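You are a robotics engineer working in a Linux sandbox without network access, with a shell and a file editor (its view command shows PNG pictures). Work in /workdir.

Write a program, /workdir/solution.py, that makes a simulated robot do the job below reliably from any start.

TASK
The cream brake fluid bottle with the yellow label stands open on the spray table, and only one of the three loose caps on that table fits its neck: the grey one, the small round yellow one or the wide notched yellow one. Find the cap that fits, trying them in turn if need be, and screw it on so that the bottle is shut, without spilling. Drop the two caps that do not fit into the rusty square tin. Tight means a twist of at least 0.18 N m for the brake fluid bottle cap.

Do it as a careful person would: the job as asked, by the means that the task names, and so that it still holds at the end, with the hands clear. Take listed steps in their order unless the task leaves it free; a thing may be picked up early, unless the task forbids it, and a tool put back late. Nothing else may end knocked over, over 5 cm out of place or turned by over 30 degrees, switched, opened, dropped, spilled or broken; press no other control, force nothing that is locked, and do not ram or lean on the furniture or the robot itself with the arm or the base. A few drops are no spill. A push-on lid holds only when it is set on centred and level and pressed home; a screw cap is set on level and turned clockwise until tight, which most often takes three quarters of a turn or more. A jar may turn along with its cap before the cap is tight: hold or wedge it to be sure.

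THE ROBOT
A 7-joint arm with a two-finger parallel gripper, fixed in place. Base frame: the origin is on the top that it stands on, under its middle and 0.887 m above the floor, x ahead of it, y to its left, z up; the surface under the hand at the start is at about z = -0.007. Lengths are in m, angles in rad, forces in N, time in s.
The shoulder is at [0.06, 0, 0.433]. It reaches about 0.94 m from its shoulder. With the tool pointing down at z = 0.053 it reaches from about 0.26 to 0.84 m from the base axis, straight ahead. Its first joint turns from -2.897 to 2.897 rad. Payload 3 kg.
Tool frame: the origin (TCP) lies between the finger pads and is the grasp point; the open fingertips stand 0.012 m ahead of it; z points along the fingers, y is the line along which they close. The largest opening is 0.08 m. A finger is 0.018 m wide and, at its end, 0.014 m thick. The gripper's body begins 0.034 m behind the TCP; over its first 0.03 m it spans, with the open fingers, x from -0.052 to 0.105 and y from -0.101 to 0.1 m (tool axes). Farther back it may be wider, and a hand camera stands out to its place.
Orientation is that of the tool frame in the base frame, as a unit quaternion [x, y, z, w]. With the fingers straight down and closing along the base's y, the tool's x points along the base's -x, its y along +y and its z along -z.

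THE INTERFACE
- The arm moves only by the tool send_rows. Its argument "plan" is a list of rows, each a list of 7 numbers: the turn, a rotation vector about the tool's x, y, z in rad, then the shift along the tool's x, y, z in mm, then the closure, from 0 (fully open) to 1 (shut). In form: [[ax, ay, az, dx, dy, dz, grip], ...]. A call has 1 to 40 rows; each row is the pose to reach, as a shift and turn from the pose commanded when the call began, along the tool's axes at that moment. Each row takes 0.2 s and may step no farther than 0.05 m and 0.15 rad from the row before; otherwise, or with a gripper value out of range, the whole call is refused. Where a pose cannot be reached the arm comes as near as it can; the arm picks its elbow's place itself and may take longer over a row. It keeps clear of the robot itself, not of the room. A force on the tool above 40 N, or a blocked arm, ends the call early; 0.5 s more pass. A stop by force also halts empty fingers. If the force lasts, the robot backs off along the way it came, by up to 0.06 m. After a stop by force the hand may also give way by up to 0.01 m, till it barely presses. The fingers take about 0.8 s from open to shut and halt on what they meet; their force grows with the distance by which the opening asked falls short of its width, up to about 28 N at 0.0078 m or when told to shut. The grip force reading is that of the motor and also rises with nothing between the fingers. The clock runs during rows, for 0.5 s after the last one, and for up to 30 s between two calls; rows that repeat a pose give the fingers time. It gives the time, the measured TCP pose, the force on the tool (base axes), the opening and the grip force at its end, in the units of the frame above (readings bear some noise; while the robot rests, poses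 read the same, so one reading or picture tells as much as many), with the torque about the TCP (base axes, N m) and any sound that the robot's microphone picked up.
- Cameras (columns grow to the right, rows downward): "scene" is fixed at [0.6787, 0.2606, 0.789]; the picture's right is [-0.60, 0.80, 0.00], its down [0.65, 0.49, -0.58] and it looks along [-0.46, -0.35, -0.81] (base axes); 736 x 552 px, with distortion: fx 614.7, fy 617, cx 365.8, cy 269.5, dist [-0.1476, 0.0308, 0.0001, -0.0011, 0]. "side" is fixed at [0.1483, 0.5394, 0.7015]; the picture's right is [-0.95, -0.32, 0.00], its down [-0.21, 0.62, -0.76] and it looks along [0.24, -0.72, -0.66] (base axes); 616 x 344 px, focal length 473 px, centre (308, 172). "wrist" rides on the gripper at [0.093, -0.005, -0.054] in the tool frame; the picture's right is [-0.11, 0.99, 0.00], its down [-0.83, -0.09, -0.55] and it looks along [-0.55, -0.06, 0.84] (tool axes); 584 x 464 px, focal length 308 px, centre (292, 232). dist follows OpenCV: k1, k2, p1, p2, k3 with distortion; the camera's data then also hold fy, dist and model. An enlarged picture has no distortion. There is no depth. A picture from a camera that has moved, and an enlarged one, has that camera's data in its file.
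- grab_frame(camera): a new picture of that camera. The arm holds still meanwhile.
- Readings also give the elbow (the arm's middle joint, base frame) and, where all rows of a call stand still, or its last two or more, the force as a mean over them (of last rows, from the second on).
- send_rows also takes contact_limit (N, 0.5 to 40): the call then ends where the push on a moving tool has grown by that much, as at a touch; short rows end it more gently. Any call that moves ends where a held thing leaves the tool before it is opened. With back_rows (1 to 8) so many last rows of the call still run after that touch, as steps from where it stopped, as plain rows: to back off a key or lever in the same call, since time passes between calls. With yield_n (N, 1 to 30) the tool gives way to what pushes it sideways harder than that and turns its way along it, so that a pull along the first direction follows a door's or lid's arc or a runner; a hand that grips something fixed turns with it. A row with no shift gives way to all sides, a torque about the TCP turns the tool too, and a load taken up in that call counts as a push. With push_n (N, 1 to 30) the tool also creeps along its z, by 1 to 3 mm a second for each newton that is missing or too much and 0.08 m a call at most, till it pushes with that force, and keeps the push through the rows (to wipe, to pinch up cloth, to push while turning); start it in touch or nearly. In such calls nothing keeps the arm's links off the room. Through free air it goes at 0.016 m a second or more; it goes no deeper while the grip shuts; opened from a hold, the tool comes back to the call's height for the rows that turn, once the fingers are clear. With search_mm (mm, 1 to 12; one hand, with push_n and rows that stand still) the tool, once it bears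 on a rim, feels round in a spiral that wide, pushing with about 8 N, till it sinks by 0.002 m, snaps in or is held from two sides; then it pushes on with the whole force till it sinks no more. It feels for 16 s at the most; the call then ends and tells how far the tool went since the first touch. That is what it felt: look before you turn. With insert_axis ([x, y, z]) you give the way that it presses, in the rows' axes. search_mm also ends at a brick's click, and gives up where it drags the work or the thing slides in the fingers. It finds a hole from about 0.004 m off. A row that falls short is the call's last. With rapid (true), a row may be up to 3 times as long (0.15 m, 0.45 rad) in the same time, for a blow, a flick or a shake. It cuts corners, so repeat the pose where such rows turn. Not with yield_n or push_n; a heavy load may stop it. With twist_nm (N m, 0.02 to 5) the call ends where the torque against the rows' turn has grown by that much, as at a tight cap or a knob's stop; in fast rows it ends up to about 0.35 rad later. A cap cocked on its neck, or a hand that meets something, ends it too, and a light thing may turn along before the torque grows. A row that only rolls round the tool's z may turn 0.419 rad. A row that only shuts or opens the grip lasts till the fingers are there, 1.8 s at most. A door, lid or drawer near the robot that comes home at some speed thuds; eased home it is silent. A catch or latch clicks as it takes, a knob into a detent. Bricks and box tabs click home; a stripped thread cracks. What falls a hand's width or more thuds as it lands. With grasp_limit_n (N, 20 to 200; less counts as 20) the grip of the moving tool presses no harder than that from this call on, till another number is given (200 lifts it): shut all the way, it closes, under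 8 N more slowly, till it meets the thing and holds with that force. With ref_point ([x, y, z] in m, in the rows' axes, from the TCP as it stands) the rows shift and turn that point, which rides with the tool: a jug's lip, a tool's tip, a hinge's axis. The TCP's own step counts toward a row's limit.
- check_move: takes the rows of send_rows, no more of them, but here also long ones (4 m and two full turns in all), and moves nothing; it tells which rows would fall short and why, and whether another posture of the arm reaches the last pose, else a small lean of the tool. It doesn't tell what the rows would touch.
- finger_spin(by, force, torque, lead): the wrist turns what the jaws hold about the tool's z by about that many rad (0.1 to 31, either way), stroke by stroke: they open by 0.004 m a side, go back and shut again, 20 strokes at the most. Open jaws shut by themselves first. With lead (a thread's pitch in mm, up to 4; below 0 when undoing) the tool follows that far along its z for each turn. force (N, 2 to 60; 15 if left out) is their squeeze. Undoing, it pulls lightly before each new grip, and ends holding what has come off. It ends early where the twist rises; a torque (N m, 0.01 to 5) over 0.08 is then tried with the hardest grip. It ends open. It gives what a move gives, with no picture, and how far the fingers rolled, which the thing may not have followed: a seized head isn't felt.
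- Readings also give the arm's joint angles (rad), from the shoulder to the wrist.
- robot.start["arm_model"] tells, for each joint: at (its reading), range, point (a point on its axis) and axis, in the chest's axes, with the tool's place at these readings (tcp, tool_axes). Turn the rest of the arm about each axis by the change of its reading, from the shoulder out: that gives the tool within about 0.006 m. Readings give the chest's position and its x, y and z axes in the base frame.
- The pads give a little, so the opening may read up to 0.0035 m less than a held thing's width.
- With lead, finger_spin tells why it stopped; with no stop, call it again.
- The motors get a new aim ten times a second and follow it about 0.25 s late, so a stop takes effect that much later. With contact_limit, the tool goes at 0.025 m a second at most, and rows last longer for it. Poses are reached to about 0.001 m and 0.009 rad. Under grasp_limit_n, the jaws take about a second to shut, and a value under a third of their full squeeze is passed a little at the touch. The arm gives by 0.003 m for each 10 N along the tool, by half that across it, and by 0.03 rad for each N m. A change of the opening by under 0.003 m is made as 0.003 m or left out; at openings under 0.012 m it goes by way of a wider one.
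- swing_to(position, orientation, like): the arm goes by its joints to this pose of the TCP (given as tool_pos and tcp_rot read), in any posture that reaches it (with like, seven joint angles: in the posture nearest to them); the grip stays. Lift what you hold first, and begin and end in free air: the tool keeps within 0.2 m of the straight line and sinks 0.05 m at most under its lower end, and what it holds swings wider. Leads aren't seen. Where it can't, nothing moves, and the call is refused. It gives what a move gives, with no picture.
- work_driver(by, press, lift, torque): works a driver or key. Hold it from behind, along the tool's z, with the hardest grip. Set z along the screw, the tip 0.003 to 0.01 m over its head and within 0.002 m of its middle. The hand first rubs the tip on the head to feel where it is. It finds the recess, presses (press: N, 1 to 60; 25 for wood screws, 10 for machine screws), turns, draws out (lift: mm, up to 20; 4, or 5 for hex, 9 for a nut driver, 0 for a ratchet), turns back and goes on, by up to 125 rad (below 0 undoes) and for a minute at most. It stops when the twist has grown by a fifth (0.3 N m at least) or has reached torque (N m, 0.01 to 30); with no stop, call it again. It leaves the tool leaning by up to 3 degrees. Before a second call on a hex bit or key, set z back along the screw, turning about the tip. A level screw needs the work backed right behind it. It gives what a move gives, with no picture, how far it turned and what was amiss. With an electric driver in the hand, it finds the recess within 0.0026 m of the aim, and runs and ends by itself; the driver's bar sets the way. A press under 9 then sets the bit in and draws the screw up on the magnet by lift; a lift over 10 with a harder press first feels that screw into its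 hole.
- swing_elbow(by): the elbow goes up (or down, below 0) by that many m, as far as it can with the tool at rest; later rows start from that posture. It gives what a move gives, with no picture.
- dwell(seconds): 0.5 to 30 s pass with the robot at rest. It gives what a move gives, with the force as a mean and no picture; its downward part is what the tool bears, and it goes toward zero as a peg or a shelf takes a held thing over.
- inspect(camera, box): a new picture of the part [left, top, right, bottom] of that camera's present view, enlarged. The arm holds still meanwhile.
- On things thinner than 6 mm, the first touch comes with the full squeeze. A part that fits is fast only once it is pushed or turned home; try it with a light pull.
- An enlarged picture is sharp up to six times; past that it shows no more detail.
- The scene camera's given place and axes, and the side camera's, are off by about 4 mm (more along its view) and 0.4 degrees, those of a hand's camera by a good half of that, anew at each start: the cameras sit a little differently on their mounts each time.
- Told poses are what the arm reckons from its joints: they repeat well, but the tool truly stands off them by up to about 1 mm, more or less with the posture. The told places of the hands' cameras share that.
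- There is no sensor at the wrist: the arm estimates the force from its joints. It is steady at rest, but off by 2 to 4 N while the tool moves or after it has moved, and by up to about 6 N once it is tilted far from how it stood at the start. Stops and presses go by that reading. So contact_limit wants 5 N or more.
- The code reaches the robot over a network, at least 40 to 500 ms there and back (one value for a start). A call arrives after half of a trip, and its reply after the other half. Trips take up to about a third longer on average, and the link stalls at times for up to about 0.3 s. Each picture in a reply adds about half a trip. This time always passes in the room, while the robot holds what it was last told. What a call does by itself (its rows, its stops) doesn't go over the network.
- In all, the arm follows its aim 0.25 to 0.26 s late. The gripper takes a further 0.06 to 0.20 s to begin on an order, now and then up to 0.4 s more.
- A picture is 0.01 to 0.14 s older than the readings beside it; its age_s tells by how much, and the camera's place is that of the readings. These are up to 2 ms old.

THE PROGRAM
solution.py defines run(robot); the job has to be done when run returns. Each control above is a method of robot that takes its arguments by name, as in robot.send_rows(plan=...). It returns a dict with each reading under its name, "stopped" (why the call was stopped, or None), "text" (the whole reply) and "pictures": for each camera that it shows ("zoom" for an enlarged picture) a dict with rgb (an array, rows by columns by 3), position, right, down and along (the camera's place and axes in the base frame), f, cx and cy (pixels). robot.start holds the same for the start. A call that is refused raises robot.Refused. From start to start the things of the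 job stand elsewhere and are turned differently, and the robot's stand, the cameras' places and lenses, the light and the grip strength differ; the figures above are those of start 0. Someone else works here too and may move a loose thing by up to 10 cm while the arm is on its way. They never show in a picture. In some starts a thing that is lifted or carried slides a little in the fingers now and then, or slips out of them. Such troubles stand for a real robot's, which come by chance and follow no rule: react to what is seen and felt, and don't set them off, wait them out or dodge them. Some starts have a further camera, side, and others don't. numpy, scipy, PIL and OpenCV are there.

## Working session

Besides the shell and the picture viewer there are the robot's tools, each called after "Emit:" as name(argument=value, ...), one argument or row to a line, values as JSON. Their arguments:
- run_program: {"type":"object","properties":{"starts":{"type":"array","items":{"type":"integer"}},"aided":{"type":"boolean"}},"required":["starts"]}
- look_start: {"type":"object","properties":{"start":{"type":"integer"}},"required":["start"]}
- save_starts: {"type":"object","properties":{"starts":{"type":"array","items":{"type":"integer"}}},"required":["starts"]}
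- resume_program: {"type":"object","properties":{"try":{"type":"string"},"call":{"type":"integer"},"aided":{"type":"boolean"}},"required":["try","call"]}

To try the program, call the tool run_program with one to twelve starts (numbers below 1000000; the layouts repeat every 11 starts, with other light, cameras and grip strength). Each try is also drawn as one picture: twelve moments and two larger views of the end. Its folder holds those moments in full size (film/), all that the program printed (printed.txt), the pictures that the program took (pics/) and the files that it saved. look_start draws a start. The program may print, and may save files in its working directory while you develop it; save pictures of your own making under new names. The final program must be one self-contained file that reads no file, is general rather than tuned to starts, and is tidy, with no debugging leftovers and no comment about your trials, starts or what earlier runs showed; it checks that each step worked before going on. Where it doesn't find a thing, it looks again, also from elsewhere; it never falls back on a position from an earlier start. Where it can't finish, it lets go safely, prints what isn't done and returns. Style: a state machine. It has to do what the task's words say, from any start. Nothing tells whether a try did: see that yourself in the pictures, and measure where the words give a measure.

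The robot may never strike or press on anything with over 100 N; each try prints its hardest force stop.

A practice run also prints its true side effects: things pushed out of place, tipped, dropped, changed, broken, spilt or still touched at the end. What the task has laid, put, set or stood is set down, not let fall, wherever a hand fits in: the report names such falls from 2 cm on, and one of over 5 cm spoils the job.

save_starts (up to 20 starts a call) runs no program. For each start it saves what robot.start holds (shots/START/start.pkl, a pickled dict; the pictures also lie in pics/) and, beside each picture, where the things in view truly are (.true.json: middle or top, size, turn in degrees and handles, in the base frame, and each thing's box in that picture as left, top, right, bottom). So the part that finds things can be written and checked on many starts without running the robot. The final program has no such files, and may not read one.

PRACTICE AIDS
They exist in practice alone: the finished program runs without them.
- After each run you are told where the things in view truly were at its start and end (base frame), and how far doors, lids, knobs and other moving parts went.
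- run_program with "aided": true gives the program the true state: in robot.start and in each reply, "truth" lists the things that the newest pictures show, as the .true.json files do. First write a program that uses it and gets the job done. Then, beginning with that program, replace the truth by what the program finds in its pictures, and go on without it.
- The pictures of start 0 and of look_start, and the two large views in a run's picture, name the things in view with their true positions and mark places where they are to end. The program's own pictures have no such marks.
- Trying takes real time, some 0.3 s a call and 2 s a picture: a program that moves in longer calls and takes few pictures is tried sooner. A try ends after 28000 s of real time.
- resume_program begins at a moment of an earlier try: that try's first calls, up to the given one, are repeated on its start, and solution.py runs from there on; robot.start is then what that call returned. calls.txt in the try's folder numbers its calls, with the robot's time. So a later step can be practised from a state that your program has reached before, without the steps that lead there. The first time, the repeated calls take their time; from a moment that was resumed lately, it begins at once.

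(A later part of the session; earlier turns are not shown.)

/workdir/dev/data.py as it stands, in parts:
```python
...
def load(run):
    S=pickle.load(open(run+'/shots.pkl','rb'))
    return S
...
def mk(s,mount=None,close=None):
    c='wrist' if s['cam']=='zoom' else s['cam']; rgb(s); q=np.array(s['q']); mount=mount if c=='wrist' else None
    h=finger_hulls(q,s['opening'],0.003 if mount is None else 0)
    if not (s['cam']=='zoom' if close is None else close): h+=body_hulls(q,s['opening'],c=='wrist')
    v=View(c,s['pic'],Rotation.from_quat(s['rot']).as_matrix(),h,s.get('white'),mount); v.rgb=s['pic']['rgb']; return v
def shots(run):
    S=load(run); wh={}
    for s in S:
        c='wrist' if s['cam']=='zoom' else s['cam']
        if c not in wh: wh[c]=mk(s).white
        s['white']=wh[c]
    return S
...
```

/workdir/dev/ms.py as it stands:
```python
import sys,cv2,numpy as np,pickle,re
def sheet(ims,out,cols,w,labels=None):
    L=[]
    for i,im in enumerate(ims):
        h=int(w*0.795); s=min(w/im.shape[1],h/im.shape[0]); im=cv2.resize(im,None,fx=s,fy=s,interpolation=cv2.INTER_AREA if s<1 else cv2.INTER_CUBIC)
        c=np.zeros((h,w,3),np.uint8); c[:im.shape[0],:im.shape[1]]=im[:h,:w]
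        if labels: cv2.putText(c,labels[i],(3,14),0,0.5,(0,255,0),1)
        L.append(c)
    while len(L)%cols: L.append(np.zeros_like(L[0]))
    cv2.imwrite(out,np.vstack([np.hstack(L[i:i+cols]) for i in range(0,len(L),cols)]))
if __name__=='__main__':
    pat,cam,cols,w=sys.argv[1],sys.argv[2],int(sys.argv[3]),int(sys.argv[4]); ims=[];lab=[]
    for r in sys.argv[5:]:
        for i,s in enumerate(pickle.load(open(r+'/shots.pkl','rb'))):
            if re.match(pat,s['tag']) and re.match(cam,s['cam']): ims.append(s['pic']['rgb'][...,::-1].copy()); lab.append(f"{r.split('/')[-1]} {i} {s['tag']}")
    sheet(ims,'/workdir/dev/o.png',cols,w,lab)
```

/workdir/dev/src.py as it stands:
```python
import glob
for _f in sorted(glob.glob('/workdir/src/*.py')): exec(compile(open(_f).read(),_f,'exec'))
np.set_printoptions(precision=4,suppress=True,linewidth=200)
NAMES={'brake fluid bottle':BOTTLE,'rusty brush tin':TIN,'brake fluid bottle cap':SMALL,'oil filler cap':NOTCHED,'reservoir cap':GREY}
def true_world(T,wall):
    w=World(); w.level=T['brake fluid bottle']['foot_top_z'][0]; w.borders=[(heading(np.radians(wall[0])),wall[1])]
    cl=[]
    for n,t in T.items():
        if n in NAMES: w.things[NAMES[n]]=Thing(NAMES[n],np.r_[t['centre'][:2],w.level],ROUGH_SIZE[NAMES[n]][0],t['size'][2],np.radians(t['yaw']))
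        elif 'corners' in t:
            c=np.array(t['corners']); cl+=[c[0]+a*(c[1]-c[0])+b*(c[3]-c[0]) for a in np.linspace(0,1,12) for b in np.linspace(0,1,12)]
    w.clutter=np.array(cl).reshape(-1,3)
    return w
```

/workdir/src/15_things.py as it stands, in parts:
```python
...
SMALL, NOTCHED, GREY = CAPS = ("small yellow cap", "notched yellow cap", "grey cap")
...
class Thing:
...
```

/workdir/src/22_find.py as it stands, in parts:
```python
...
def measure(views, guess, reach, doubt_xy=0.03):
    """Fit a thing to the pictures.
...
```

Emit:
run_program(
  starts=[100,101,102,103,104,105,106,107,108,109,110,111],
)

```text
start 100: the program ran to its end; ended at 349 s after 255 calls; force stops 0; side effects: none; picture: runs/042_start100/film.png
truly, at the start (base frame, m): brake fluid bottle middle [0.42, 0.241, 0.07], turned -95.0 degrees; reservoir cap middle [0.332, 0.285, 0.005], turned 123.0 degrees; rusty brush tin middle [0.027, 0.31, 0.06], turned -42.0 degrees; oil filler cap middle [0.25, 0.209, 0.008], turned 154.0 degrees; brake fluid bottle cap middle [0.424, 0.382, 0.005], turned 94.0 degrees
truly, at the end (base frame, m): brake fluid bottle middle [0.418, 0.24, 0.07], turned -116.0 degrees; reservoir cap middle [0.045, 0.322, 0.022], turned 142.0 degrees; rusty brush tin middle [0.027, 0.31, 0.06], turned -42.0 degrees; brake fluid bottle cap middle [0.418, 0.24, 0.14], turned -137.0 degrees
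truly, parts that move: spray table right drawer slides from 0 (shut) to 336 (open) mm: 0 at the start, 0 to 0 on the way, 0 at the end
The small yellow cap is on the bottle, tightened to about 0.21 N m.

start 101: the program ran to its end; ended at 392 s after 265 calls; force stops 0; side effects: none; picture: runs/042_start101/film.png
truly, at the start (base frame, m): brake fluid bottle middle [0.19, -0.23, 0.072], turned 47.0 degrees; reservoir cap middle [0.022, -0.218, 0.007], turned -91.0 degrees; rusty brush tin middle [0.439, -0.324, 0.062], turned -35.0 degrees; oil filler cap middle [0.369, -0.043, 0.01], turned -11.0 degrees; primer foam pad middle [-0.041, -0.482, 0.017]; brake fluid bottle cap middle [0.027, -0.349, 0.007], turned -101.0 degrees
truly, at the end (base frame, m): brake fluid bottle middle [0.19, -0.23, 0.072], turned 20.0 degrees; reservoir cap middle [0.473, -0.298, 0.027], turned -79.0 degrees; rusty brush tin middle [0.439, -0.324, 0.062], turned -35.0 degrees; oil filler cap middle [0.428, -0.316, 0.012], turned -34.0 degrees; brake fluid bottle cap middle [0.19, -0.23, 0.142], turned -93.0 degrees
truly, parts that move: infrared lamp timer turns from 0 (shut) to 270 (open) degrees: -0 at the start, -0 to -0 on the way, -0 at the end
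The small yellow cap is on the bottle, tightened to about 0.21 N m.

start 102: the program ran to its end; ended at 345 s after 255 calls; force stops 0; side effects: none; picture: runs/042_start102/film.png
truly, at the start (base frame, m): brake fluid bottle middle [0.343, 0.085, 0.07], turned 113.0 degrees; reservoir cap middle [0.186, -0.022, 0.005], turned -45.0 degrees; rusty brush tin middle [0.18, 0.338, 0.06], turned -144.0 degrees; oil filler cap middle [0.323, 0.195, 0.008], turned -99.0 degrees; waxing sponge middle [0.5, 0.149, 0.015]; primer foam pad middle [0.483, -0.05, 0.015]; sanding block middle [0.497, 0.392, 0.013], turned -42.0 degrees; brake fluid bottle cap middle [0.273, -0.014, 0.005], turned -64.0 degrees
truly, at the end (base frame, m): brake fluid bottle middle [0.342, 0.086, 0.07], turned 101.0 degrees; reservoir cap middle [0.203, 0.379, 0.026], turned -27.0 degrees; rusty brush tin middle [0.18, 0.338, 0.06], turned -144.0 degrees; oil filler cap middle [0.176, 0.335, 0.01], turned -55.0 degrees
The small yellow cap is on the bottle, tightened to about 0.21 N m.

start 103: the program ran to its end; ended at 309 s after 247 calls; force stops 0; side effects: none; picture: runs/042_start103/film.png
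truly, at the start (base frame, m): brake fluid bottle middle [0.375, 0.271, 0.067], turned 128.0 degrees; reservoir cap middle [0.156, 0.187, 0.001], turned -45.0 degrees; rusty brush tin middle [0.212, 0.526, 0.057], turned -140.0 degrees; oil filler cap middle [0.229, 0.321, 0.004], turned 116.0 degrees; primer foam pad middle [0.485, 0.002, 0.012]; waxing sponge middle [0.489, 0.202, 0.012]
truly, at the end (base frame, m): brake fluid bottle middle [0.373, 0.269, 0.067], turned 112.0 degrees; reservoir cap middle [0.226, 0.573, 0.022], turned -63.0 degrees; rusty brush tin middle [0.212, 0.526, 0.057], turned -140.0 degrees; oil filler cap middle [0.214, 0.523, 0.006], turned 146.0 degrees
truly, parts that move: infrared lamp timer turns from 0 (shut) to 270 (open) degrees: -0 at the start, -0 to -0 on the way, -0 at the end
The small yellow cap is on the bottle, tightened to about 0.21 N m.

start 104: the program ran to its end; ended at 302 s after 250 calls; force stops 0; side effects: none; picture: runs/042_start104/film.png
truly, at the start (base frame, m): brake fluid bottle middle [0.485, -0.046, 0.064], turned 164.0 degrees; reservoir cap middle [0.334, -0.009, -0.002], turned 19.0 degrees; rusty brush tin middle [0.352, 0.131, 0.054], turned -31.0 degrees; oil filler cap middle [0.485, 0.251, 0.001], turned -169.0 degrees
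truly, at the end (base frame, m): brake fluid bottle middle [0.485, -0.044, 0.064], turned 141.0 degrees; reservoir cap middle [0.361, 0.098, 0.0], turned -140.0 degrees; rusty brush tin middle [0.352, 0.131, 0.054], turned -31.0 degrees; oil filler cap middle [0.355, 0.161, 0.003], turned 135.0 degrees
truly, parts that move: infrared lamp timer turns from 0 (shut) to 270 (open) degrees: -0 at the start, -0 to -0 on the way, -0 at the end
The small yellow cap is on the bottle, tightened to about 0.21 N m.

start 105: the program ran to its end; ended at 433 s after 253 calls; force stops 0; side effects: none; picture: runs/042_start105/film.png
truly, at the start (base frame, m): brake fluid bottle middle [0.34, -0.146, 0.066], turned 61.0 degrees; reservoir cap middle [0.208, -0.197, 0.0], turned -12.0 degrees; rusty brush tin middle [0.539, 0.003, 0.056], turned 124.0 degrees; oil filler cap middle [0.359, 0.069, 0.003], turned 67.0 degrees; primer foam pad middle [0.34, -0.337, 0.011]; brake fluid bottle cap middle [0.324, -0.253, 0.0], turned -18.0 degrees; waxing sponge middle [0.487, -0.201, 0.011]
truly, at the end (base frame, m): brake fluid bottle middle [0.338, -0.145, 0.066], turned 33.0 degrees; reservoir cap middle [0.523, -0.025, 0.002], turned 97.0 degrees; rusty brush tin middle [0.539, 0.003, 0.056], turned 124.0 degrees; oil filler cap middle [0.553, 0.011, 0.02], turned -34.0 degrees
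truly, parts that move: curing oven door turns from 0 (shut) to 105 (open) degrees: 0 at the start, 0 to 0 on the way, 0 at the end
The small yellow cap is on the bottle, tightened to about 0.21 N m.

start 106: the program ran to its end; ended at 368 s after 250 calls; force stops 0; side effects: none; picture: runs/042_start106/film.png
truly, at the start (base frame, m): brake fluid bottle middle [0.448, -0.285, 0.068], turned -83.0 degrees; reservoir cap middle [0.277, -0.153, 0.002], turned -41.0 degrees; rusty brush tin middle [0.49, -0.016, 0.058], turned 104.0 degrees; oil filler cap middle [0.294, 0.035, 0.005], turned 7.0 degrees
truly, at the end (base frame, m): brake fluid bottle middle [0.446, -0.283, 0.068], turned -104.0 degrees; reservoir cap middle [0.44, -0.001, 0.023], turned 106.0 degrees; rusty brush tin middle [0.49, -0.016, 0.058], turned 104.0 degrees; oil filler cap middle [0.489, -0.013, 0.007], turned -15.0 degrees
truly, parts that move: spray table right drawer slides from 0 (shut) to 336 (open) mm: 0 at the start, 0 to 0 on the way, 0 at the end; spray table left drawer slides from 0 (shut) to 336 (open) mm: 0 at the start, 0 to 0 on the way, 0 at the end
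The small yellow cap is on the bottle, tightened to about 0.21 N m.

start 107: the program ran to its end; ended at 939 s after 509 calls; force stops 8, the hardest at 52 N; side effects: none; picture: runs/042_start107/film.png
truly, at the start (base frame, m): brake fluid bottle middle [0.093, 0.317, 0.066], turned 137.0 degrees; reservoir cap middle [0.16, 0.038, 0.001], turned 10.0 degrees; rusty brush tin middle [0.263, 0.346, 0.056], turned 99.0 degrees; oil filler cap middle [0.156, 0.49, 0.004], turned 64.0 degrees
truly, at the end (base frame, m): brake fluid bottle middle [0.094, 0.317, 0.066], turned 10.0 degrees; reservoir cap middle [0.141, 0.03, 0.001], turned 3.0 degrees; rusty brush tin middle [0.263, 0.346, 0.056], turned 99.0 degrees; oil filler cap middle [0.262, 0.353, 0.006], turned 37.0 degrees; brake fluid bottle cap middle [0.094, 0.317, 0.136], turned 65.0 degrees; sanding block middle [0.396, 0.342, 0.009], turned -80.0 degrees
The small yellow cap is on the bottle, tightened to about 0.21 N m.
Not done: the grey cap is not in the tin (the grey cap is not to be seen).

start 108: the program ran to its end; ended at 389 s after 253 calls; force stops 0; side effects: none; picture: runs/042_start108/film.png
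truly, at the start (base frame, m): brake fluid bottle middle [0.551, 0.059, 0.071], turned 148.0 degrees; reservoir cap middle [0.272, -0.065, 0.006], turned -89.0 degrees; rusty brush tin middle [0.391, 0.161, 0.061], turned 64.0 degrees; oil filler cap middle [0.268, 0.051, 0.009], turned -61.0 degrees; waxing sponge middle [0.503, -0.159, 0.016]; sanding block middle [0.704, 0.051, 0.014], turned -175.0 degrees
truly, at the end (base frame, m): brake fluid bottle middle [0.544, 0.056, 0.071], turned 123.0 degrees; reservoir cap middle [0.39, 0.161, 0.028], turned -60.0 degrees; rusty brush tin middle [0.391, 0.161, 0.061], turned 64.0 degrees
truly, parts that move: spray table right drawer slides from 0 (shut) to 336 (open) mm: 0 at the start, 0 to 0 on the way, 0 at the end
The small yellow cap is on the bottle, tightened to about 0.22 N m.

start 109: the program ran to its end; ended at 539 s after 365 calls; force stops 0; side effects: none; picture: runs/042_start109/film.png
truly, at the start (base frame, m): brake fluid bottle middle [0.485, 0.016, 0.068], turned 45.0 degrees; reservoir cap middle [0.243, -0.121, 0.002], turned -82.0 degrees; rusty brush tin middle [0.428, 0.182, 0.058], turned -38.0 degrees; oil filler cap middle [0.36, 0.063, 0.005], turned 13.0 degrees; primer foam pad middle [0.338, -0.351, 0.013]
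truly, at the end (base frame, m): brake fluid bottle middle [0.482, 0.015, 0.068], turned 26.0 degrees; reservoir cap middle [0.339, 0.213, 0.004], turned -143.0 degrees; rusty brush tin middle [0.37, 0.209, 0.058], turned -38.0 degrees; oil filler cap middle [0.391, 0.209, 0.007], turned 66.0 degrees
truly, parts that move: spray table right drawer slides from 0 (shut) to 336 (open) mm: 0 at the start, 0 to 0 on the way, 0 at the end; curing oven door turns from 0 (shut) to 105 (open) degrees: 0 at the start, 0 to 0 on the way, 0 at the end
The small yellow cap is on the bottle, tightened to about 0.22 N m.

start 110: the program ran to its end; ended at 335 s after 259 calls; force stops 0; side effects: none; picture: runs/042_start110/film.png
truly, at the start (base frame, m): brake fluid bottle middle [0.391, -0.054, 0.066], turned 56.0 degrees; reservoir cap middle [0.279, -0.032, 0.0], turned 11.0 degrees; rusty brush tin middle [0.492, 0.033, 0.056], turned 50.0 degrees; oil filler cap middle [0.421, 0.113, 0.003], turned 17.0 degrees; primer foam pad middle [0.302, -0.345, 0.011]; waxing sponge middle [0.446, -0.206, 0.011]; brake fluid bottle cap middle [0.261, -0.124, 0.0], turned 10.0 degrees
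truly, at the end (base frame, m): brake fluid bottle middle [0.388, -0.052, 0.066], turned 38.0 degrees; reservoir cap middle [0.503, 0.0, 0.002], turned -130.0 degrees; rusty brush tin middle [0.492, 0.033, 0.056], turned 50.0 degrees; oil filler cap middle [0.476, 0.061, 0.005], turned -117.0 degrees; brake fluid bottle cap middle [0.388, -0.052, 0.136], turned 128.0 degrees
truly, parts that move: spray table right drawer slides from 0 (shut) to 336 (open) mm: 0 at the start, 0 to 0 on the way, 0 at the end
The small yellow cap is on the bottle, tightened to about 0.22 N m.

start 111: the program ran to its end; ended at 460 s after 275 calls; force stops 0; side effects: none; picture: runs/042_start111/film.png
truly, at the start (base frame, m): brake fluid bottle middle [0.42, 0.241, 0.07], turned -95.0 degrees; reservoir cap middle [0.332, 0.285, 0.005], turned 123.0 degrees; rusty brush tin middle [0.027, 0.31, 0.06], turned -42.0 degrees; oil filler cap middle [0.25, 0.209, 0.008], turned 154.0 degrees; primer foam pad middle [0.382, 0.471, 0.015]; brake fluid bottle cap middle [0.424, 0.382, 0.005], turned 94.0 degrees; waxing sponge middle [0.182, 0.476, 0.015]
truly, at the end (base frame, m): brake fluid bottle middle [0.419, 0.242, 0.07], turned -114.0 degrees; reservoir cap middle [0.016, 0.348, 0.026], turned -90.0 degrees; rusty brush tin middle [0.027, 0.31, 0.06], turned -42.0 degrees; brake fluid bottle cap middle [0.419, 0.242, 0.14], turned -149.0 degrees
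truly, parts that move: spray table right drawer slides from 0 (shut) to 336 (open) mm: 0 at the start, 0 to 0 on the way, 0 at the end
The small yellow cap is on the bottle, tightened to about 0.22 N m.
```

```bash
cd /workdir/runs/042_start107 && head -5 calls.txt | cut -c1-300; grep -n -i "stop" calls.txt | cut -c1-260 | head -30; ls pics | wc -l; ls pics | grep png | tr '\n' ' ' | cut -c1-2500
```

```text
1 2.4 s send_rows
2 6.7 s swing_to
3 10.5 s swing_to
4 10.6 s grab_frame
5 13.1 s swing_to
324
000_scene.png 000_side.png 000_wrist.png 005_wrist.png 008_wrist.png 010_wrist.png 011_scene.png 012_side.png 016_wrist.png 017_scene.png 018_side.png 019_wrist.png 021_zoom.png 023_zoom.png 025_zoom.png 028_zoom.png 030_zoom.png 032_zoom.png 035_zoom.png 040_wrist.png 041_scene.png 042_side.png 045_wrist.png 046_scene.png 047_side.png 048_wrist.png 050_zoom.png 052_zoom.png 054_zoom.png 070_wrist.png 071_scene.png 072_side.png 073_wrist.png 075_zoom.png 076_zoom.png 082_zoom.png 285_wrist.png 288_wrist.png 289_scene.png 290_side.png 293_wrist.png 294_scene.png 295_side.png 296_wrist.png 303_wrist.png 304_scene.png 305_side.png 306_wrist.png 317_wrist.png 318_scene.png 319_side.png 322_wrist.png 323_scene.png 324_side.png 325_wrist.png 333_scene.png 334_side.png 338_wrist.png 340_wrist.png 343_wrist.png 344_scene.png 345_side.png 350_wrist.png 357_wrist.png 360_scene.png 361_side.png 363_wrist.png 365_wrist.png 367_wrist.png 368_scene.png 369_side.png 373_wrist.png 376_scene.png 377_side.png 379_wrist.png 383_wrist.png 385_wrist.png 386_scene.png 387_side.png 389_wrist.png 391_scene.png 392_side.png 394_wrist.png 396_wrist.png 398_wrist.png 399_scene.png 400_side.png 402_wrist.png 406_wrist.png 409_scene.png 410_side.png 412_wrist.png 416_wrist.png 418_wrist.png 419_scene.png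 420_side.png 422_wrist.png 424_scene.png 425_side.png 427_wrist.png 429_wrist.png 431_wrist.png 432_scene.png 433_side.png 437_wrist.png 439_scene.png 440_side.png 442_wrist.png 446_wrist.png 450_wrist.png 451_scene.png 452_side.png 454_wrist.png 457_wrist.png 460_scene.png 461_side.png 463_wrist.png 465_wrist.png 467_wrist.png 468_scene.png 469_side.png 473_wrist.png 475_scene.png 476_side.png 478_wrist.png 482_wrist.png 484_wrist.png 485_scene.png 486_side.png 488_wrist.png 490_scene.png 491_side.png 493_wrist.png 495_wrist.png 497_wrist.png 498_scene.png 499_side.png 501_wrist.png 505_wrist.png 507_scene.png 508_side.png 510_wrist.png 514_wrist.png 516_wrist.png 517_scene.png 518_side.png 520_wrist.png 522_scene.png 523_side.png 525_wrist.png 527_wrist.png 529_wrist.png 530_scene.png 531_side.png 535_wrist.png 536_scene.png 537_side.png 539_wrist.png 543_wrist.png 545_wrist.png 546_scene.png 547_side.png 
```

View /workdir/runs/042_start107/film.png

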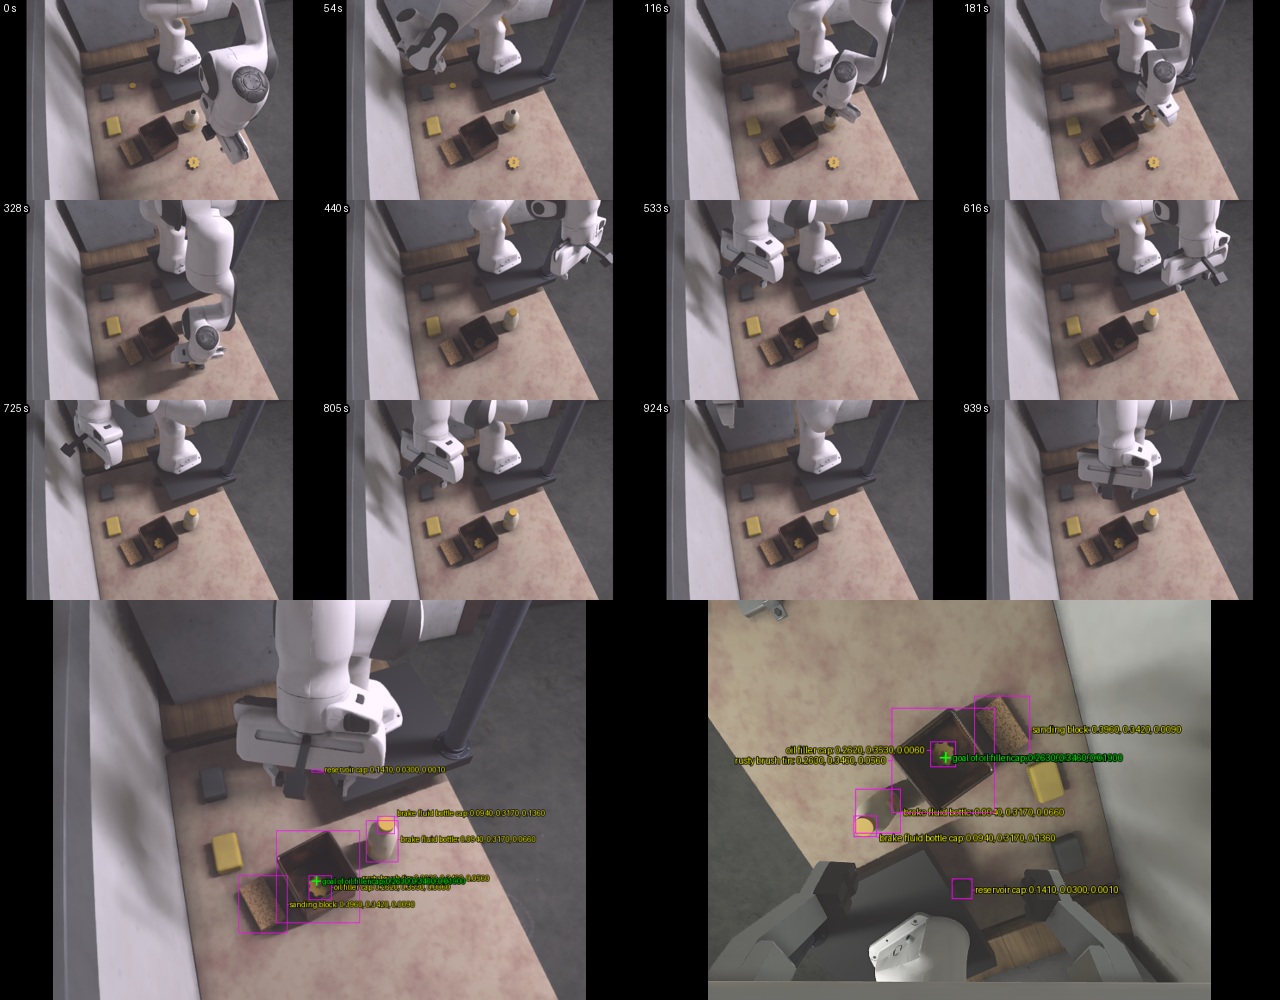

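```bash
cd /workdir && ./build; for r in runs/0[34]*; do n=${r##*start}; if [ $((n%11)) = 8 ] && [ -f $r/log.txt ]; then echo $r; grep -A14 -m1 "== pick grey" $r/log.txt | grep -E "grasp|confirm|closed|call" | cut -c1-110; fi; done; sed -n '290,312p' runs/042_start107/calls.txt | tr '\n' ';'
```

```text
1490 lines
runs/031_start19
210 grasp 0.8726646259971648 [0.0129 0.0054 0.0156] [ 0.5898 -0.0228 -0.2107  2.8598 -0.0146  1.1767  0.0005]
223 confirm 0.66 <grey  [159.1  38.2  -6.4  25.3  13.8  -0. ]>
225 closed 0.0504 [-2.7285  0.1256 21.4343]
235 confirm 0.50 <tin [262.4 347.1  -6.4  59.8 122.1   7.5]>
runs/032_start19
202 grasp 0.8726646259971648 [0.0129 0.0054 0.0156] [ 0.5915 -0.0243 -0.2096  2.8604 -0.0124  1.1777  0.0017]
215 confirm 1.00 <grey  [160.3  38.3  -6.1  26.   13.8  -0. ]>
217 closed 0.05 [-2.9874  0.2905 21.2806]
227 confirm 0.58 <tin [262.8 347.7  -6.1  61.  124.9   7.5]>
runs/033_start30
215 grasp 0.8726646259971648 [0.0129 0.0054 0.0156] [ 0.5896 -0.0224 -0.2107  2.8584 -0.0147  1.1779  0.0004]
228 confirm 0.90 <grey  [160.5  38.   -6.2  26.1  13.9  -0. ]>
230 closed 0.0502 [-2.4813 -0.5506 21.3571]
240 confirm 0.59 <tin [262.7 347.7  -6.2  60.9 125.1   7.6]>
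242    call 242 send_rows ['stopped in row 3: the held thing left the tool; the commanded pose is now the meas
runs/034_start41
232 grasp 0.8726646259971648 [0.0129 0.0054 0.0156] [ 0.4459 -0.024  -0.0642  2.8601 -0.0101  1.1781 -0.002 ]
245 confirm 0.69 <grey  [161.3  37.3  -6.   26.1  13.8   0. ]>
247 closed 0.0499 [-3.3474  0.745  20.5793]
251    call 251 swing_to ['stopped: the held thing left the tool; the commanded pose is now the measured one']
runs/036_start52
runs/037_start52
214 grasp 0.8726646259971648 [0.0129 0.0054 0.0156] [ 0.5968 -0.026  -0.2045  2.8637 -0.004   1.176   0.0053]
227 confirm 0.78 <grey  [160.2  38.1  -6.3  26.3  13.9   0. ]>
229 closed 0.0505 [-2.966  -0.0226 21.076 ]
239 confirm 0.58 <tin [262.8 348.3  -6.3  61.7 123.7   7.3]>
runs/037_start63
251 grasp 0.8726646259971648 [0.0129 0.0054 0.0156] [ 0.4474 -0.0291 -0.0632  2.8671 -0.0083  1.1762 -0.0008]
264 confirm 0.78 <grey  [159.9  37.6  -6.   25.9  13.8   0. ]>
266 closed 0.0502 [-2.649  -0.8953 21.4286]
276 confirm 0.58 <tin [262.2 347.3  -6.   61.  124.4   6.9]>
runs/038_start74
289 grasp 0.8726646259971648 [0.0129 0.0054 0.0156] [ 0.4435 -0.0266 -0.0659  2.8637 -0.0137  1.1771 -0.0031]
302 confirm 0.73 <grey  [159.8  38.4  -6.   26.2  13.9  -0. ]>
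304 closed 0.0503 [-2.8341 -0.1109 20.493 ]
309    call 309 swing_to ['stopped: the held thing left the tool; the commanded pose is now the measured one']
runs/039_start74
218 grasp 0.8726646259971648 [0.0129 0.0054 0.0156] [ 0.5881 -0.0259 -0.2119  2.862  -0.0175  1.1776  0.0003]
231 confirm 0.92 <grey  [159.6  38.4  -6.   26.1  13.9   0. ]>
233 closed 0.0503 [-3.0889  0.2402 20.8963]
243 confirm 0.55 <tin [261.7 347.3  -6.   61.  125.9   8. ]>
runs/039_start85
242 grasp 0.8726646259971648 [0.0129 0.0054 0.0156] [ 0.3027 -0.023   0.0807  2.8597 -0.0064  1.1775 -0.0049]
254 confirm 0.86 <grey  [159.9  38.1  -6.2  26.3  13.8  -0. ]>
256 closed 0.0502 [-3.5367 -0.0397 21.6188]
266 confirm 0.55 <tin [261.9 347.4  -6.2  61.1 124.2   8.5]>
runs/040_start74
523 grasp 0.8726646259971648 [0.0129 0.0054 0.0156] [ 0.4426 -0.0258 -0.0666  2.8631 -0.0151  1.1769 -0.0036]
536 confirm 0.94 <grey  [160.1  38.5  -6.1  26.2  13.9  -0. ]>
538 closed 0.0503 [-2.8317 -0.6206 21.1062]
290 357.3 s grab_frame;291 357.4 s grab_frame;292 357.6 s grab_frame;293 360.6 s send_rows;294 362.2 s send_rows;295 363.6 s send_rows;296 364.9 s send_rows;297 365.9 s send_rows;298 367.1 s send_rows;299 369.1 s send_rows;300 369.1 s grab_frame;301 369.3 s grab_frame;302 372.2 s send_rows;303 375.0 s swing_to;304 377.9 s swing_to;305 377.9 s grab_frame;306 381.5 s swing_to;307 381.5 s grab_frame;308 385.4 s swing_to;309 387.1 s swing_to;310 387.1 s grab_frame;311 387.3 s grab_frame;312 387.4 s grab_frame;
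```

Emit:
run_program(
  starts=[107],
  aided=true,
)

```text
start 107: the program ran to its end; ended at 851 s after 392 calls; force stops 0; side effects: brake fluid/cap tipped; picture: runs/043_start107/film.png
truly, at the start (base frame, m): brake fluid bottle middle [0.093, 0.317, 0.066], turned 137.0 degrees; reservoir cap middle [0.16, 0.038, 0.001], turned 10.0 degrees; rusty brush tin middle [0.263, 0.346, 0.056], turned 99.0 degrees; oil filler cap middle [0.156, 0.49, 0.004], turned 64.0 degrees
truly, at the end (base frame, m): brake fluid bottle middle [0.093, 0.317, 0.066], turned 137.0 degrees; reservoir cap middle [0.278, 0.369, 0.017], turned 73.0 degrees; rusty brush tin middle [0.263, 0.346, 0.056], turned 99.0 degrees; oil filler cap middle [0.262, 0.349, 0.006], turned 34.0 degrees
setback: the cap slipped out of the fingers
setback: the small yellow cap is not to be seen
setback: the small yellow cap is not to be seen
setback: the small yellow cap is not to be seen
setback: the small yellow cap is not to be seen
setback: the small yellow cap is not to be seen
setback: the small yellow cap is not to be seen
setback: the small yellow cap is not to be seen
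setback: the small yellow cap is not to be seen
setback: the small yellow cap is not to be seen
setback: the small yellow cap is not to be seen
setback: the small yellow cap is not to be seen
setback: stopped in row 4: the held thing left the tool; the commanded pose is now the measured one
setback: stopped in row 6: the held thing left the tool; the commanded pose is now the measured one
Not done: the small yellow cap is not tight on the bottle (the small yellow cap is not to be seen).
```

View /workdir/runs/042_start107/pics/325_wrist.png

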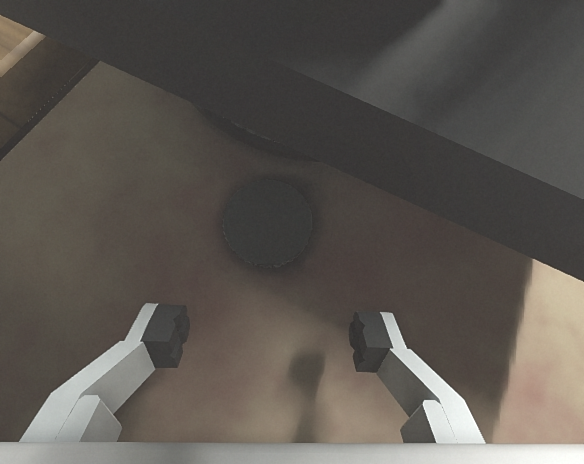

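```bash
cd /workdir && dev/lg 043_start107 | grep -v "found 2.0" | sed -n '1,75p' | grep -v "found 0.5.*\(tin\|notch\|bottle\)" | cut -c1-170; dev/lg 043_start107 | grep -A14 -m1 "== pick grey" | cut -c1-150; cat dev/slips.py
```

```text
0 == draw_in small yellow cap t=0
1 == survey small yellow cap t=2
10 found 0.5 8 small yellow cap 5.55 <small [275.2   7.2  -7.2  17.3  13.7   0. ]>
10 found 0.5 8 grey cap 2.19 <grey  [155.1  40.   -9.7  24.6  13.8  -0. ]>
10 == gauge small yellow cap t=15
15 watch tin 1.48 4.7
15 watch bottle 1.53 3.6
16 confirm 0.92 <bottl [ 90.8 313.   -4.3  10.6 138.4  -0. ]>
30 gauge 5.21 <bottl [ 93.4 317.4  -5.5  11.2 136.8  -0. ]> [ 7.0737  2.4476 -0.983   3.0892  0.5605 -2.4434] 
30 == pick small yellow cap t=46
30 grasp 0.0 [0.     0.     0.0145] [ 1.9947  0.547  -1.6678  2.8959  1.1106  0.6161 -1.5   ]
36 watch tin 0.72 7.7
36 watch bottle 0.86 6.0
41 watch tin 0.56 6.0
41 watch bottle 0.87 5.7
42 confirm 1.00 <small [280.3   4.7 -11.6  16.9  13.4   0. ]>
44 close_in 1.00 <small [281.3   5.3 -13.2  16.7  13.3   0. ]> 
46 close_in 2.00 <small [282.1   6.2 -14.7  16.9  13.3   0. ]> 
48 close_in 3.00 <small [281.8   5.8 -14.   16.7  13.2   0. ]> 
50    call 50 send_rows ["stopped in row 9 (touch)"] [0.2822, 0.0051, 0.0061]
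50 touch False error 8.1 level -5.9 [ 1.1 -0.2  1.6]
53 closed 0.0331 [ 0.2486 -0.0407 14.5   ]
56 == seat small yellow cap t=70
59    call 59 swing_to ['stopped: the held thing left the tool; the commanded pose is now the measured one'] [0.2186, 0.4293, 0.4273]
59    swing off [ 1.6968 -0.6957 -0.3714  2.8005  0.2115  0.3961 -2.1837] [1.595, -0.469, -0.433, 2.67, 0.215, 0.501, -1.669]
60 == note small yellow cap the cap slipped out of the fingers t=78
60 == recover small yellow cap t=78
63 == survey small yellow cap t=82
78 found 0.5 8 small yellow cap 0.35 <small [153.3 498.8  -5.9  16.7  13.2   0. ]>
78 found 0.5 8 grey cap 2.92 <grey  [162.   37.7  -6.   24.3  13.3  -0. ]>
78 == note small yellow cap the small yellow cap is not to be seen t=105
78 == recover small yellow cap t=105
79 == survey small yellow cap t=124
95 found 0.5 9 small yellow cap 0.37 <small [420.7 166.1  -5.9  16.7  13.2  -0. ]>
95 found 0.5 9 grey cap 3.12 <grey  [161.8  37.8  -6.   24.6  13.3   0. ]>
95 == note small yellow cap the small yellow cap is not to be seen t=159
95 == recover small yellow cap t=159
96 == survey small yellow cap t=175
112 found 0.5 9 small yellow cap 0.39 <small [421.1 165.6  -5.9  16.7  13.2   0. ]>
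112 found 0.5 9 grey cap 3.17 <grey  [162.1  38.4  -6.   24.3  13.3   0. ]>
112 == note small yellow cap the small yellow cap is not to be seen t=209
112 == recover small yellow cap t=209
113 == survey small yellow cap t=230
125 found 0.5 8 small yellow cap 0.35 <small [420.5 166.3  -5.9  16.7  13.2   0. ]>
125 found 0.5 8 grey cap 2.40 <grey  [161.6  38.3  -6.   24.6  13.4   0. ]>
125 == note small yellow cap the small yellow cap is not to be seen t=253
125 == recover small yellow cap t=253
126 == survey small yellow cap t=268
142 found 0.5 9 small yellow cap 0.39 <small [421.  166.2  -5.9  16.7  13.2  -0. ]>
142 found 0.5 9 grey cap 3.08 <grey  [162.   38.4  -6.   24.3  13.2  -0. ]>
142 == note small yellow cap the small yellow cap is not to be seen t=303
142 == recover small yellow cap t=303
143 == survey small yellow cap t=324
159 found 0.5 9 small yellow cap 0.40 <small [421.  166.3  -5.9  16.7  13.2   0. ]>
348 == pick grey cap t=802
348 grasp 0.8726646259971648 [0.0129 0.0054 0.0156] [ 0.444  -0.0208 -0.0658  2.8551 -0.013   1.1799 -0.0033]
355 watch tin 0.43 2.3
355 watch bottle 0.89 4.8
360 watch tin 0.49 1.9
360 watch bottle 0.88 4.8
361 confirm 1.00 <grey  [160.9  37.9  -5.9  25.8  13.4   0. ]>
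363 closed 0.0502 [-4.0704 -0.0985 20.8188]
366 == drop grey cap t=820
372 watch tin 0.33 12.9
372 watch bottle 0.85 4.5
373 confirm 0.50 <tin [263.7 349.5  -5.9  62.  122.9   7.8]>
377    MOVED reservoir cap [0.263, 0.349, 0.088] [0.278, 0.369, 0.017] 37 at drop grey cap
379 == survey  t=833
392 found 2.0 7 tin 3.14 <tin [262.2 347.1  -5.9  60.  122.6   8.3]>
import glob,re,pickle,numpy as np,os
from scipy.spatial.transform import Rotation as R
for r in sorted(glob.glob('runs/03[0-9]_*'))+sorted(glob.glob('runs/04*')):
    if not os.path.exists(r+'/shots.pkl'): continue
    L=open(r+'/log.txt').read().split('\n'); S=pickle.load(open(r+'/shots.pkl','rb'))
    kind=None; out=[]
    for i,l in enumerate(L):
        m=re.match(r'(\d+) == pick (\w+)',l)
        if m: kind=m.group(2)
        m=re.match(r'(\d+) closed ([\d.]+)',l)
        if m and kind=='notched':
            n=int(m.group(1)); s=[x for x in S if x['n']<=n][-1]
            ax=R.from_quat(s['rot']).as_matrix(); yaw=np.degrees(np.arctan2(ax[1,1],ax[0,1]))
            rel=(s['T']['oil filler cap']['yaw']-yaw)%360
            res='ok'
            for l2 in L[i+1:]:
                if '== pick' in l2: break
                if 'left the tool' in l2: res='SLIP@%d'%(int(l2.split()[0])-n); break
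            out.append('%s rel%.0f(%%45=%.0f) lean%.0f %s'%(m.group(2),rel,rel%45,np.degrees(np.arccos(-ax[2,2])),res))
    print(r[5:],' | '.join(out))
```

View /workdir/runs/043_start107/film.png

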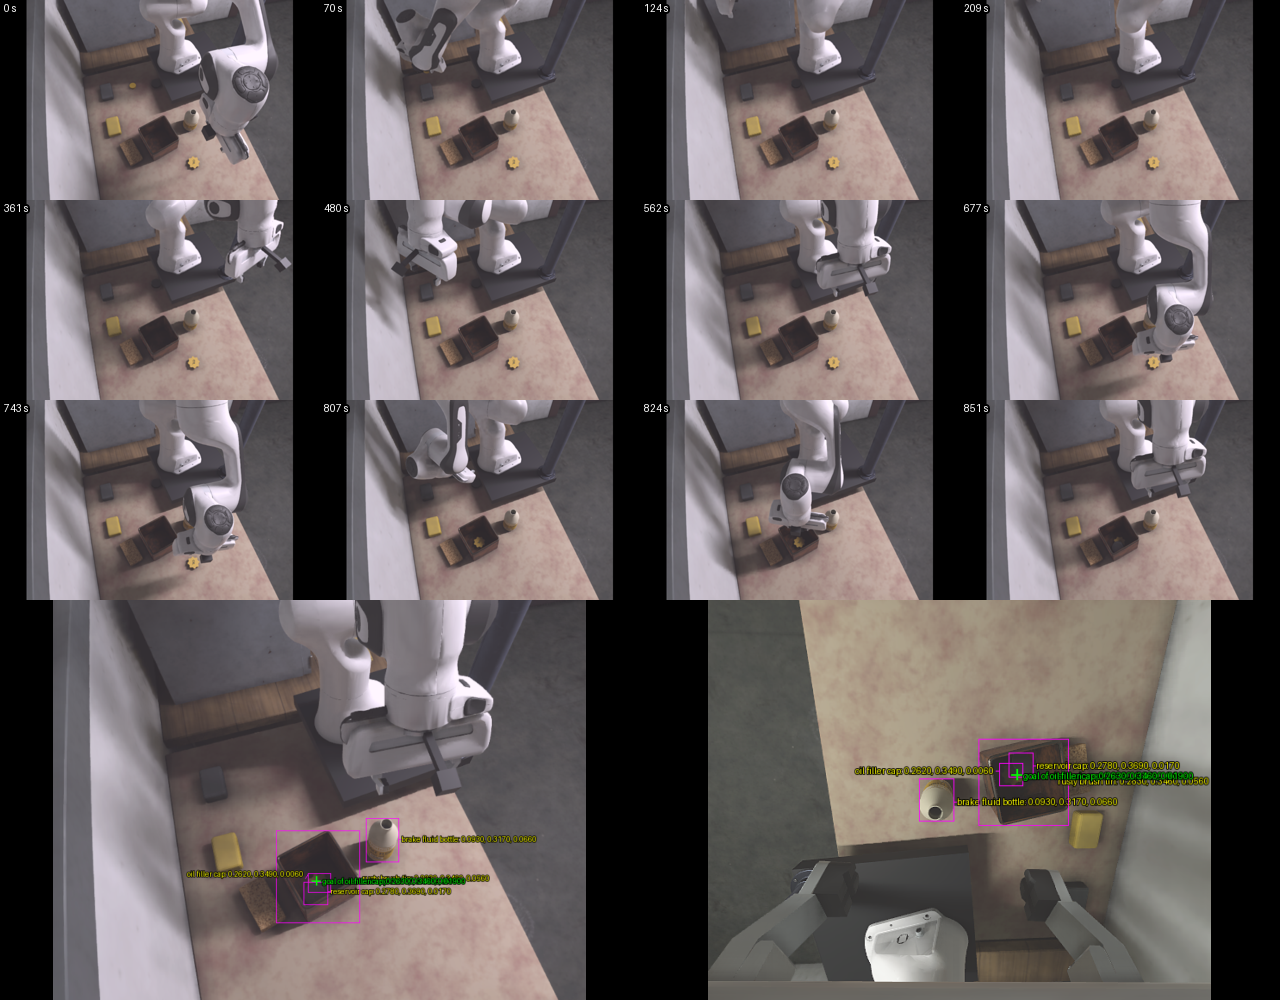

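```bash
cd /workdir/dev && cat > r1.py <<'E'
from data import *
import json
S=shots('../runs/043_start107')
print([ (s['n'],s['T']['brake fluid bottle cap']) for s in S if 'brake fluid bottle cap' in s['T']][-1])
s=[s for s in S if s['n']==361][0]
print('rerun cam',s['pic']['position'],s['pic']['along'],'tcp',s['place'],s['mount'])
j=json.load(open('../runs/042_start107/pics/325_wrist.json')); print(j)
s2=dict(s); s2['pic']={**s['pic'],**{k:j[k] for k in ('position','right','down','along')},'rgb':cv2.imread('../runs/042_start107/pics/325_wrist.png')[...,::-1].copy()}
for x in (s,s2):
    v=mk(x,s['mount'],close=True)
    for gx in (0.150,0.155,0.16,0.165):
        sure,t,_=measure([v],Thing(GREY,np.array([gx,0.039,-0.0059]),0.0246,0.0138,doubt_z=0.0002),0.012); print(gx,round(sure,2),t.measures*1000)
E
python3 r1.py; sed -n '50,75p;255,272p' ../runs/042_start107/calls.txt | tr '\n' ';'
```

```text
(392, {'name': 'brake fluid bottle cap', 'centre': [0.347, 0.689, 0.011], 'size': [0.034, 0.034, 0.014], 'yaw': -126.0, 'tilt': 90, 'foot_top_z': [-0.013, 0.034]})
rerun cam [0.2008 0.0508 0.1436] [-0.253  -0.0311 -0.967 ] tcp [0.2168, 0.0609, 0.0473] [ 0.0071  0.0024 -0.0091  0.0031  0.0006 -0.0024]
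{'position': [0.1988, 0.0552, 0.1435], 'right': [-0.4146, 0.9068, 0.0764], 'down': [0.8741, 0.4203, -0.2438], 'along': [-0.2532, -0.0343, -0.9668], 'f': 264.9, 'cx': 292.0, 'cy': 232.0, 'age_s': 0.024}
0.15 0.53 [160.6909  38.085   -5.8941  25.6478  13.8764   0.    ]
0.155 0.53 [160.6993  38.0853  -5.894   25.6551  13.8762   0.    ]
0.16 0.52 [160.6825  38.0733  -5.894   25.6439  13.8781   0.    ]
0.165 0.58 [160.9755  38.0705  -5.894   25.6278  13.8709   0.    ]
0.15 1.0 [161.2508  37.695   -5.8956  25.5094  13.8357   0.    ]
0.155 1.0 [161.2192  37.6809  -5.8955  25.5161  13.8363  -0.    ]
0.16 1.0 [161.2131  37.6759  -5.8955  25.5122  13.8371  -0.    ]
0.165 0.98 [161.2354  37.6735  -5.8953  25.5233  13.8381  -0.    ]
50 64.0 s send_rows;51 65.0 s send_rows;52 65.7 s send_rows;53 66.9 s send_rows;54 68.0 s send_rows;55 70.0 s send_rows;56 70.8 s send_rows;57 74.8 s swing_to;58 76.3 s swing_to;59 78.4 s swing_to;60 80.2 s swing_to;61 80.2 s grab_frame;62 80.3 s grab_frame;63 80.5 s grab_frame;64 80.8 s grab_frame;65 81.8 s send_rows;66 81.8 s inspect;67 82.0 s inspect;68 82.8 s send_rows;69 84.3 s send_rows;70 85.5 s send_rows;71 89.0 s send_rows;72 89.1 s inspect;73 89.9 s send_rows;74 91.3 s send_rows;75 92.6 s send_rows;255 324.2 s grab_frame;256 324.3 s grab_frame;257 324.5 s grab_frame;258 325.6 s send_rows;259 327.3 s send_rows;260 327.5 s grab_frame;261 327.6 s grab_frame;262 327.8 s grab_frame;263 328.0 s grab_frame;264 331.0 s send_rows;265 332.5 s send_rows;266 333.6 s send_rows;267 335.4 s send_rows;268 336.2 s send_rows;269 338.8 s swing_to;270 338.8 s grab_frame;271 338.9 s grab_frame;272 339.1 s grab_frame;
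```

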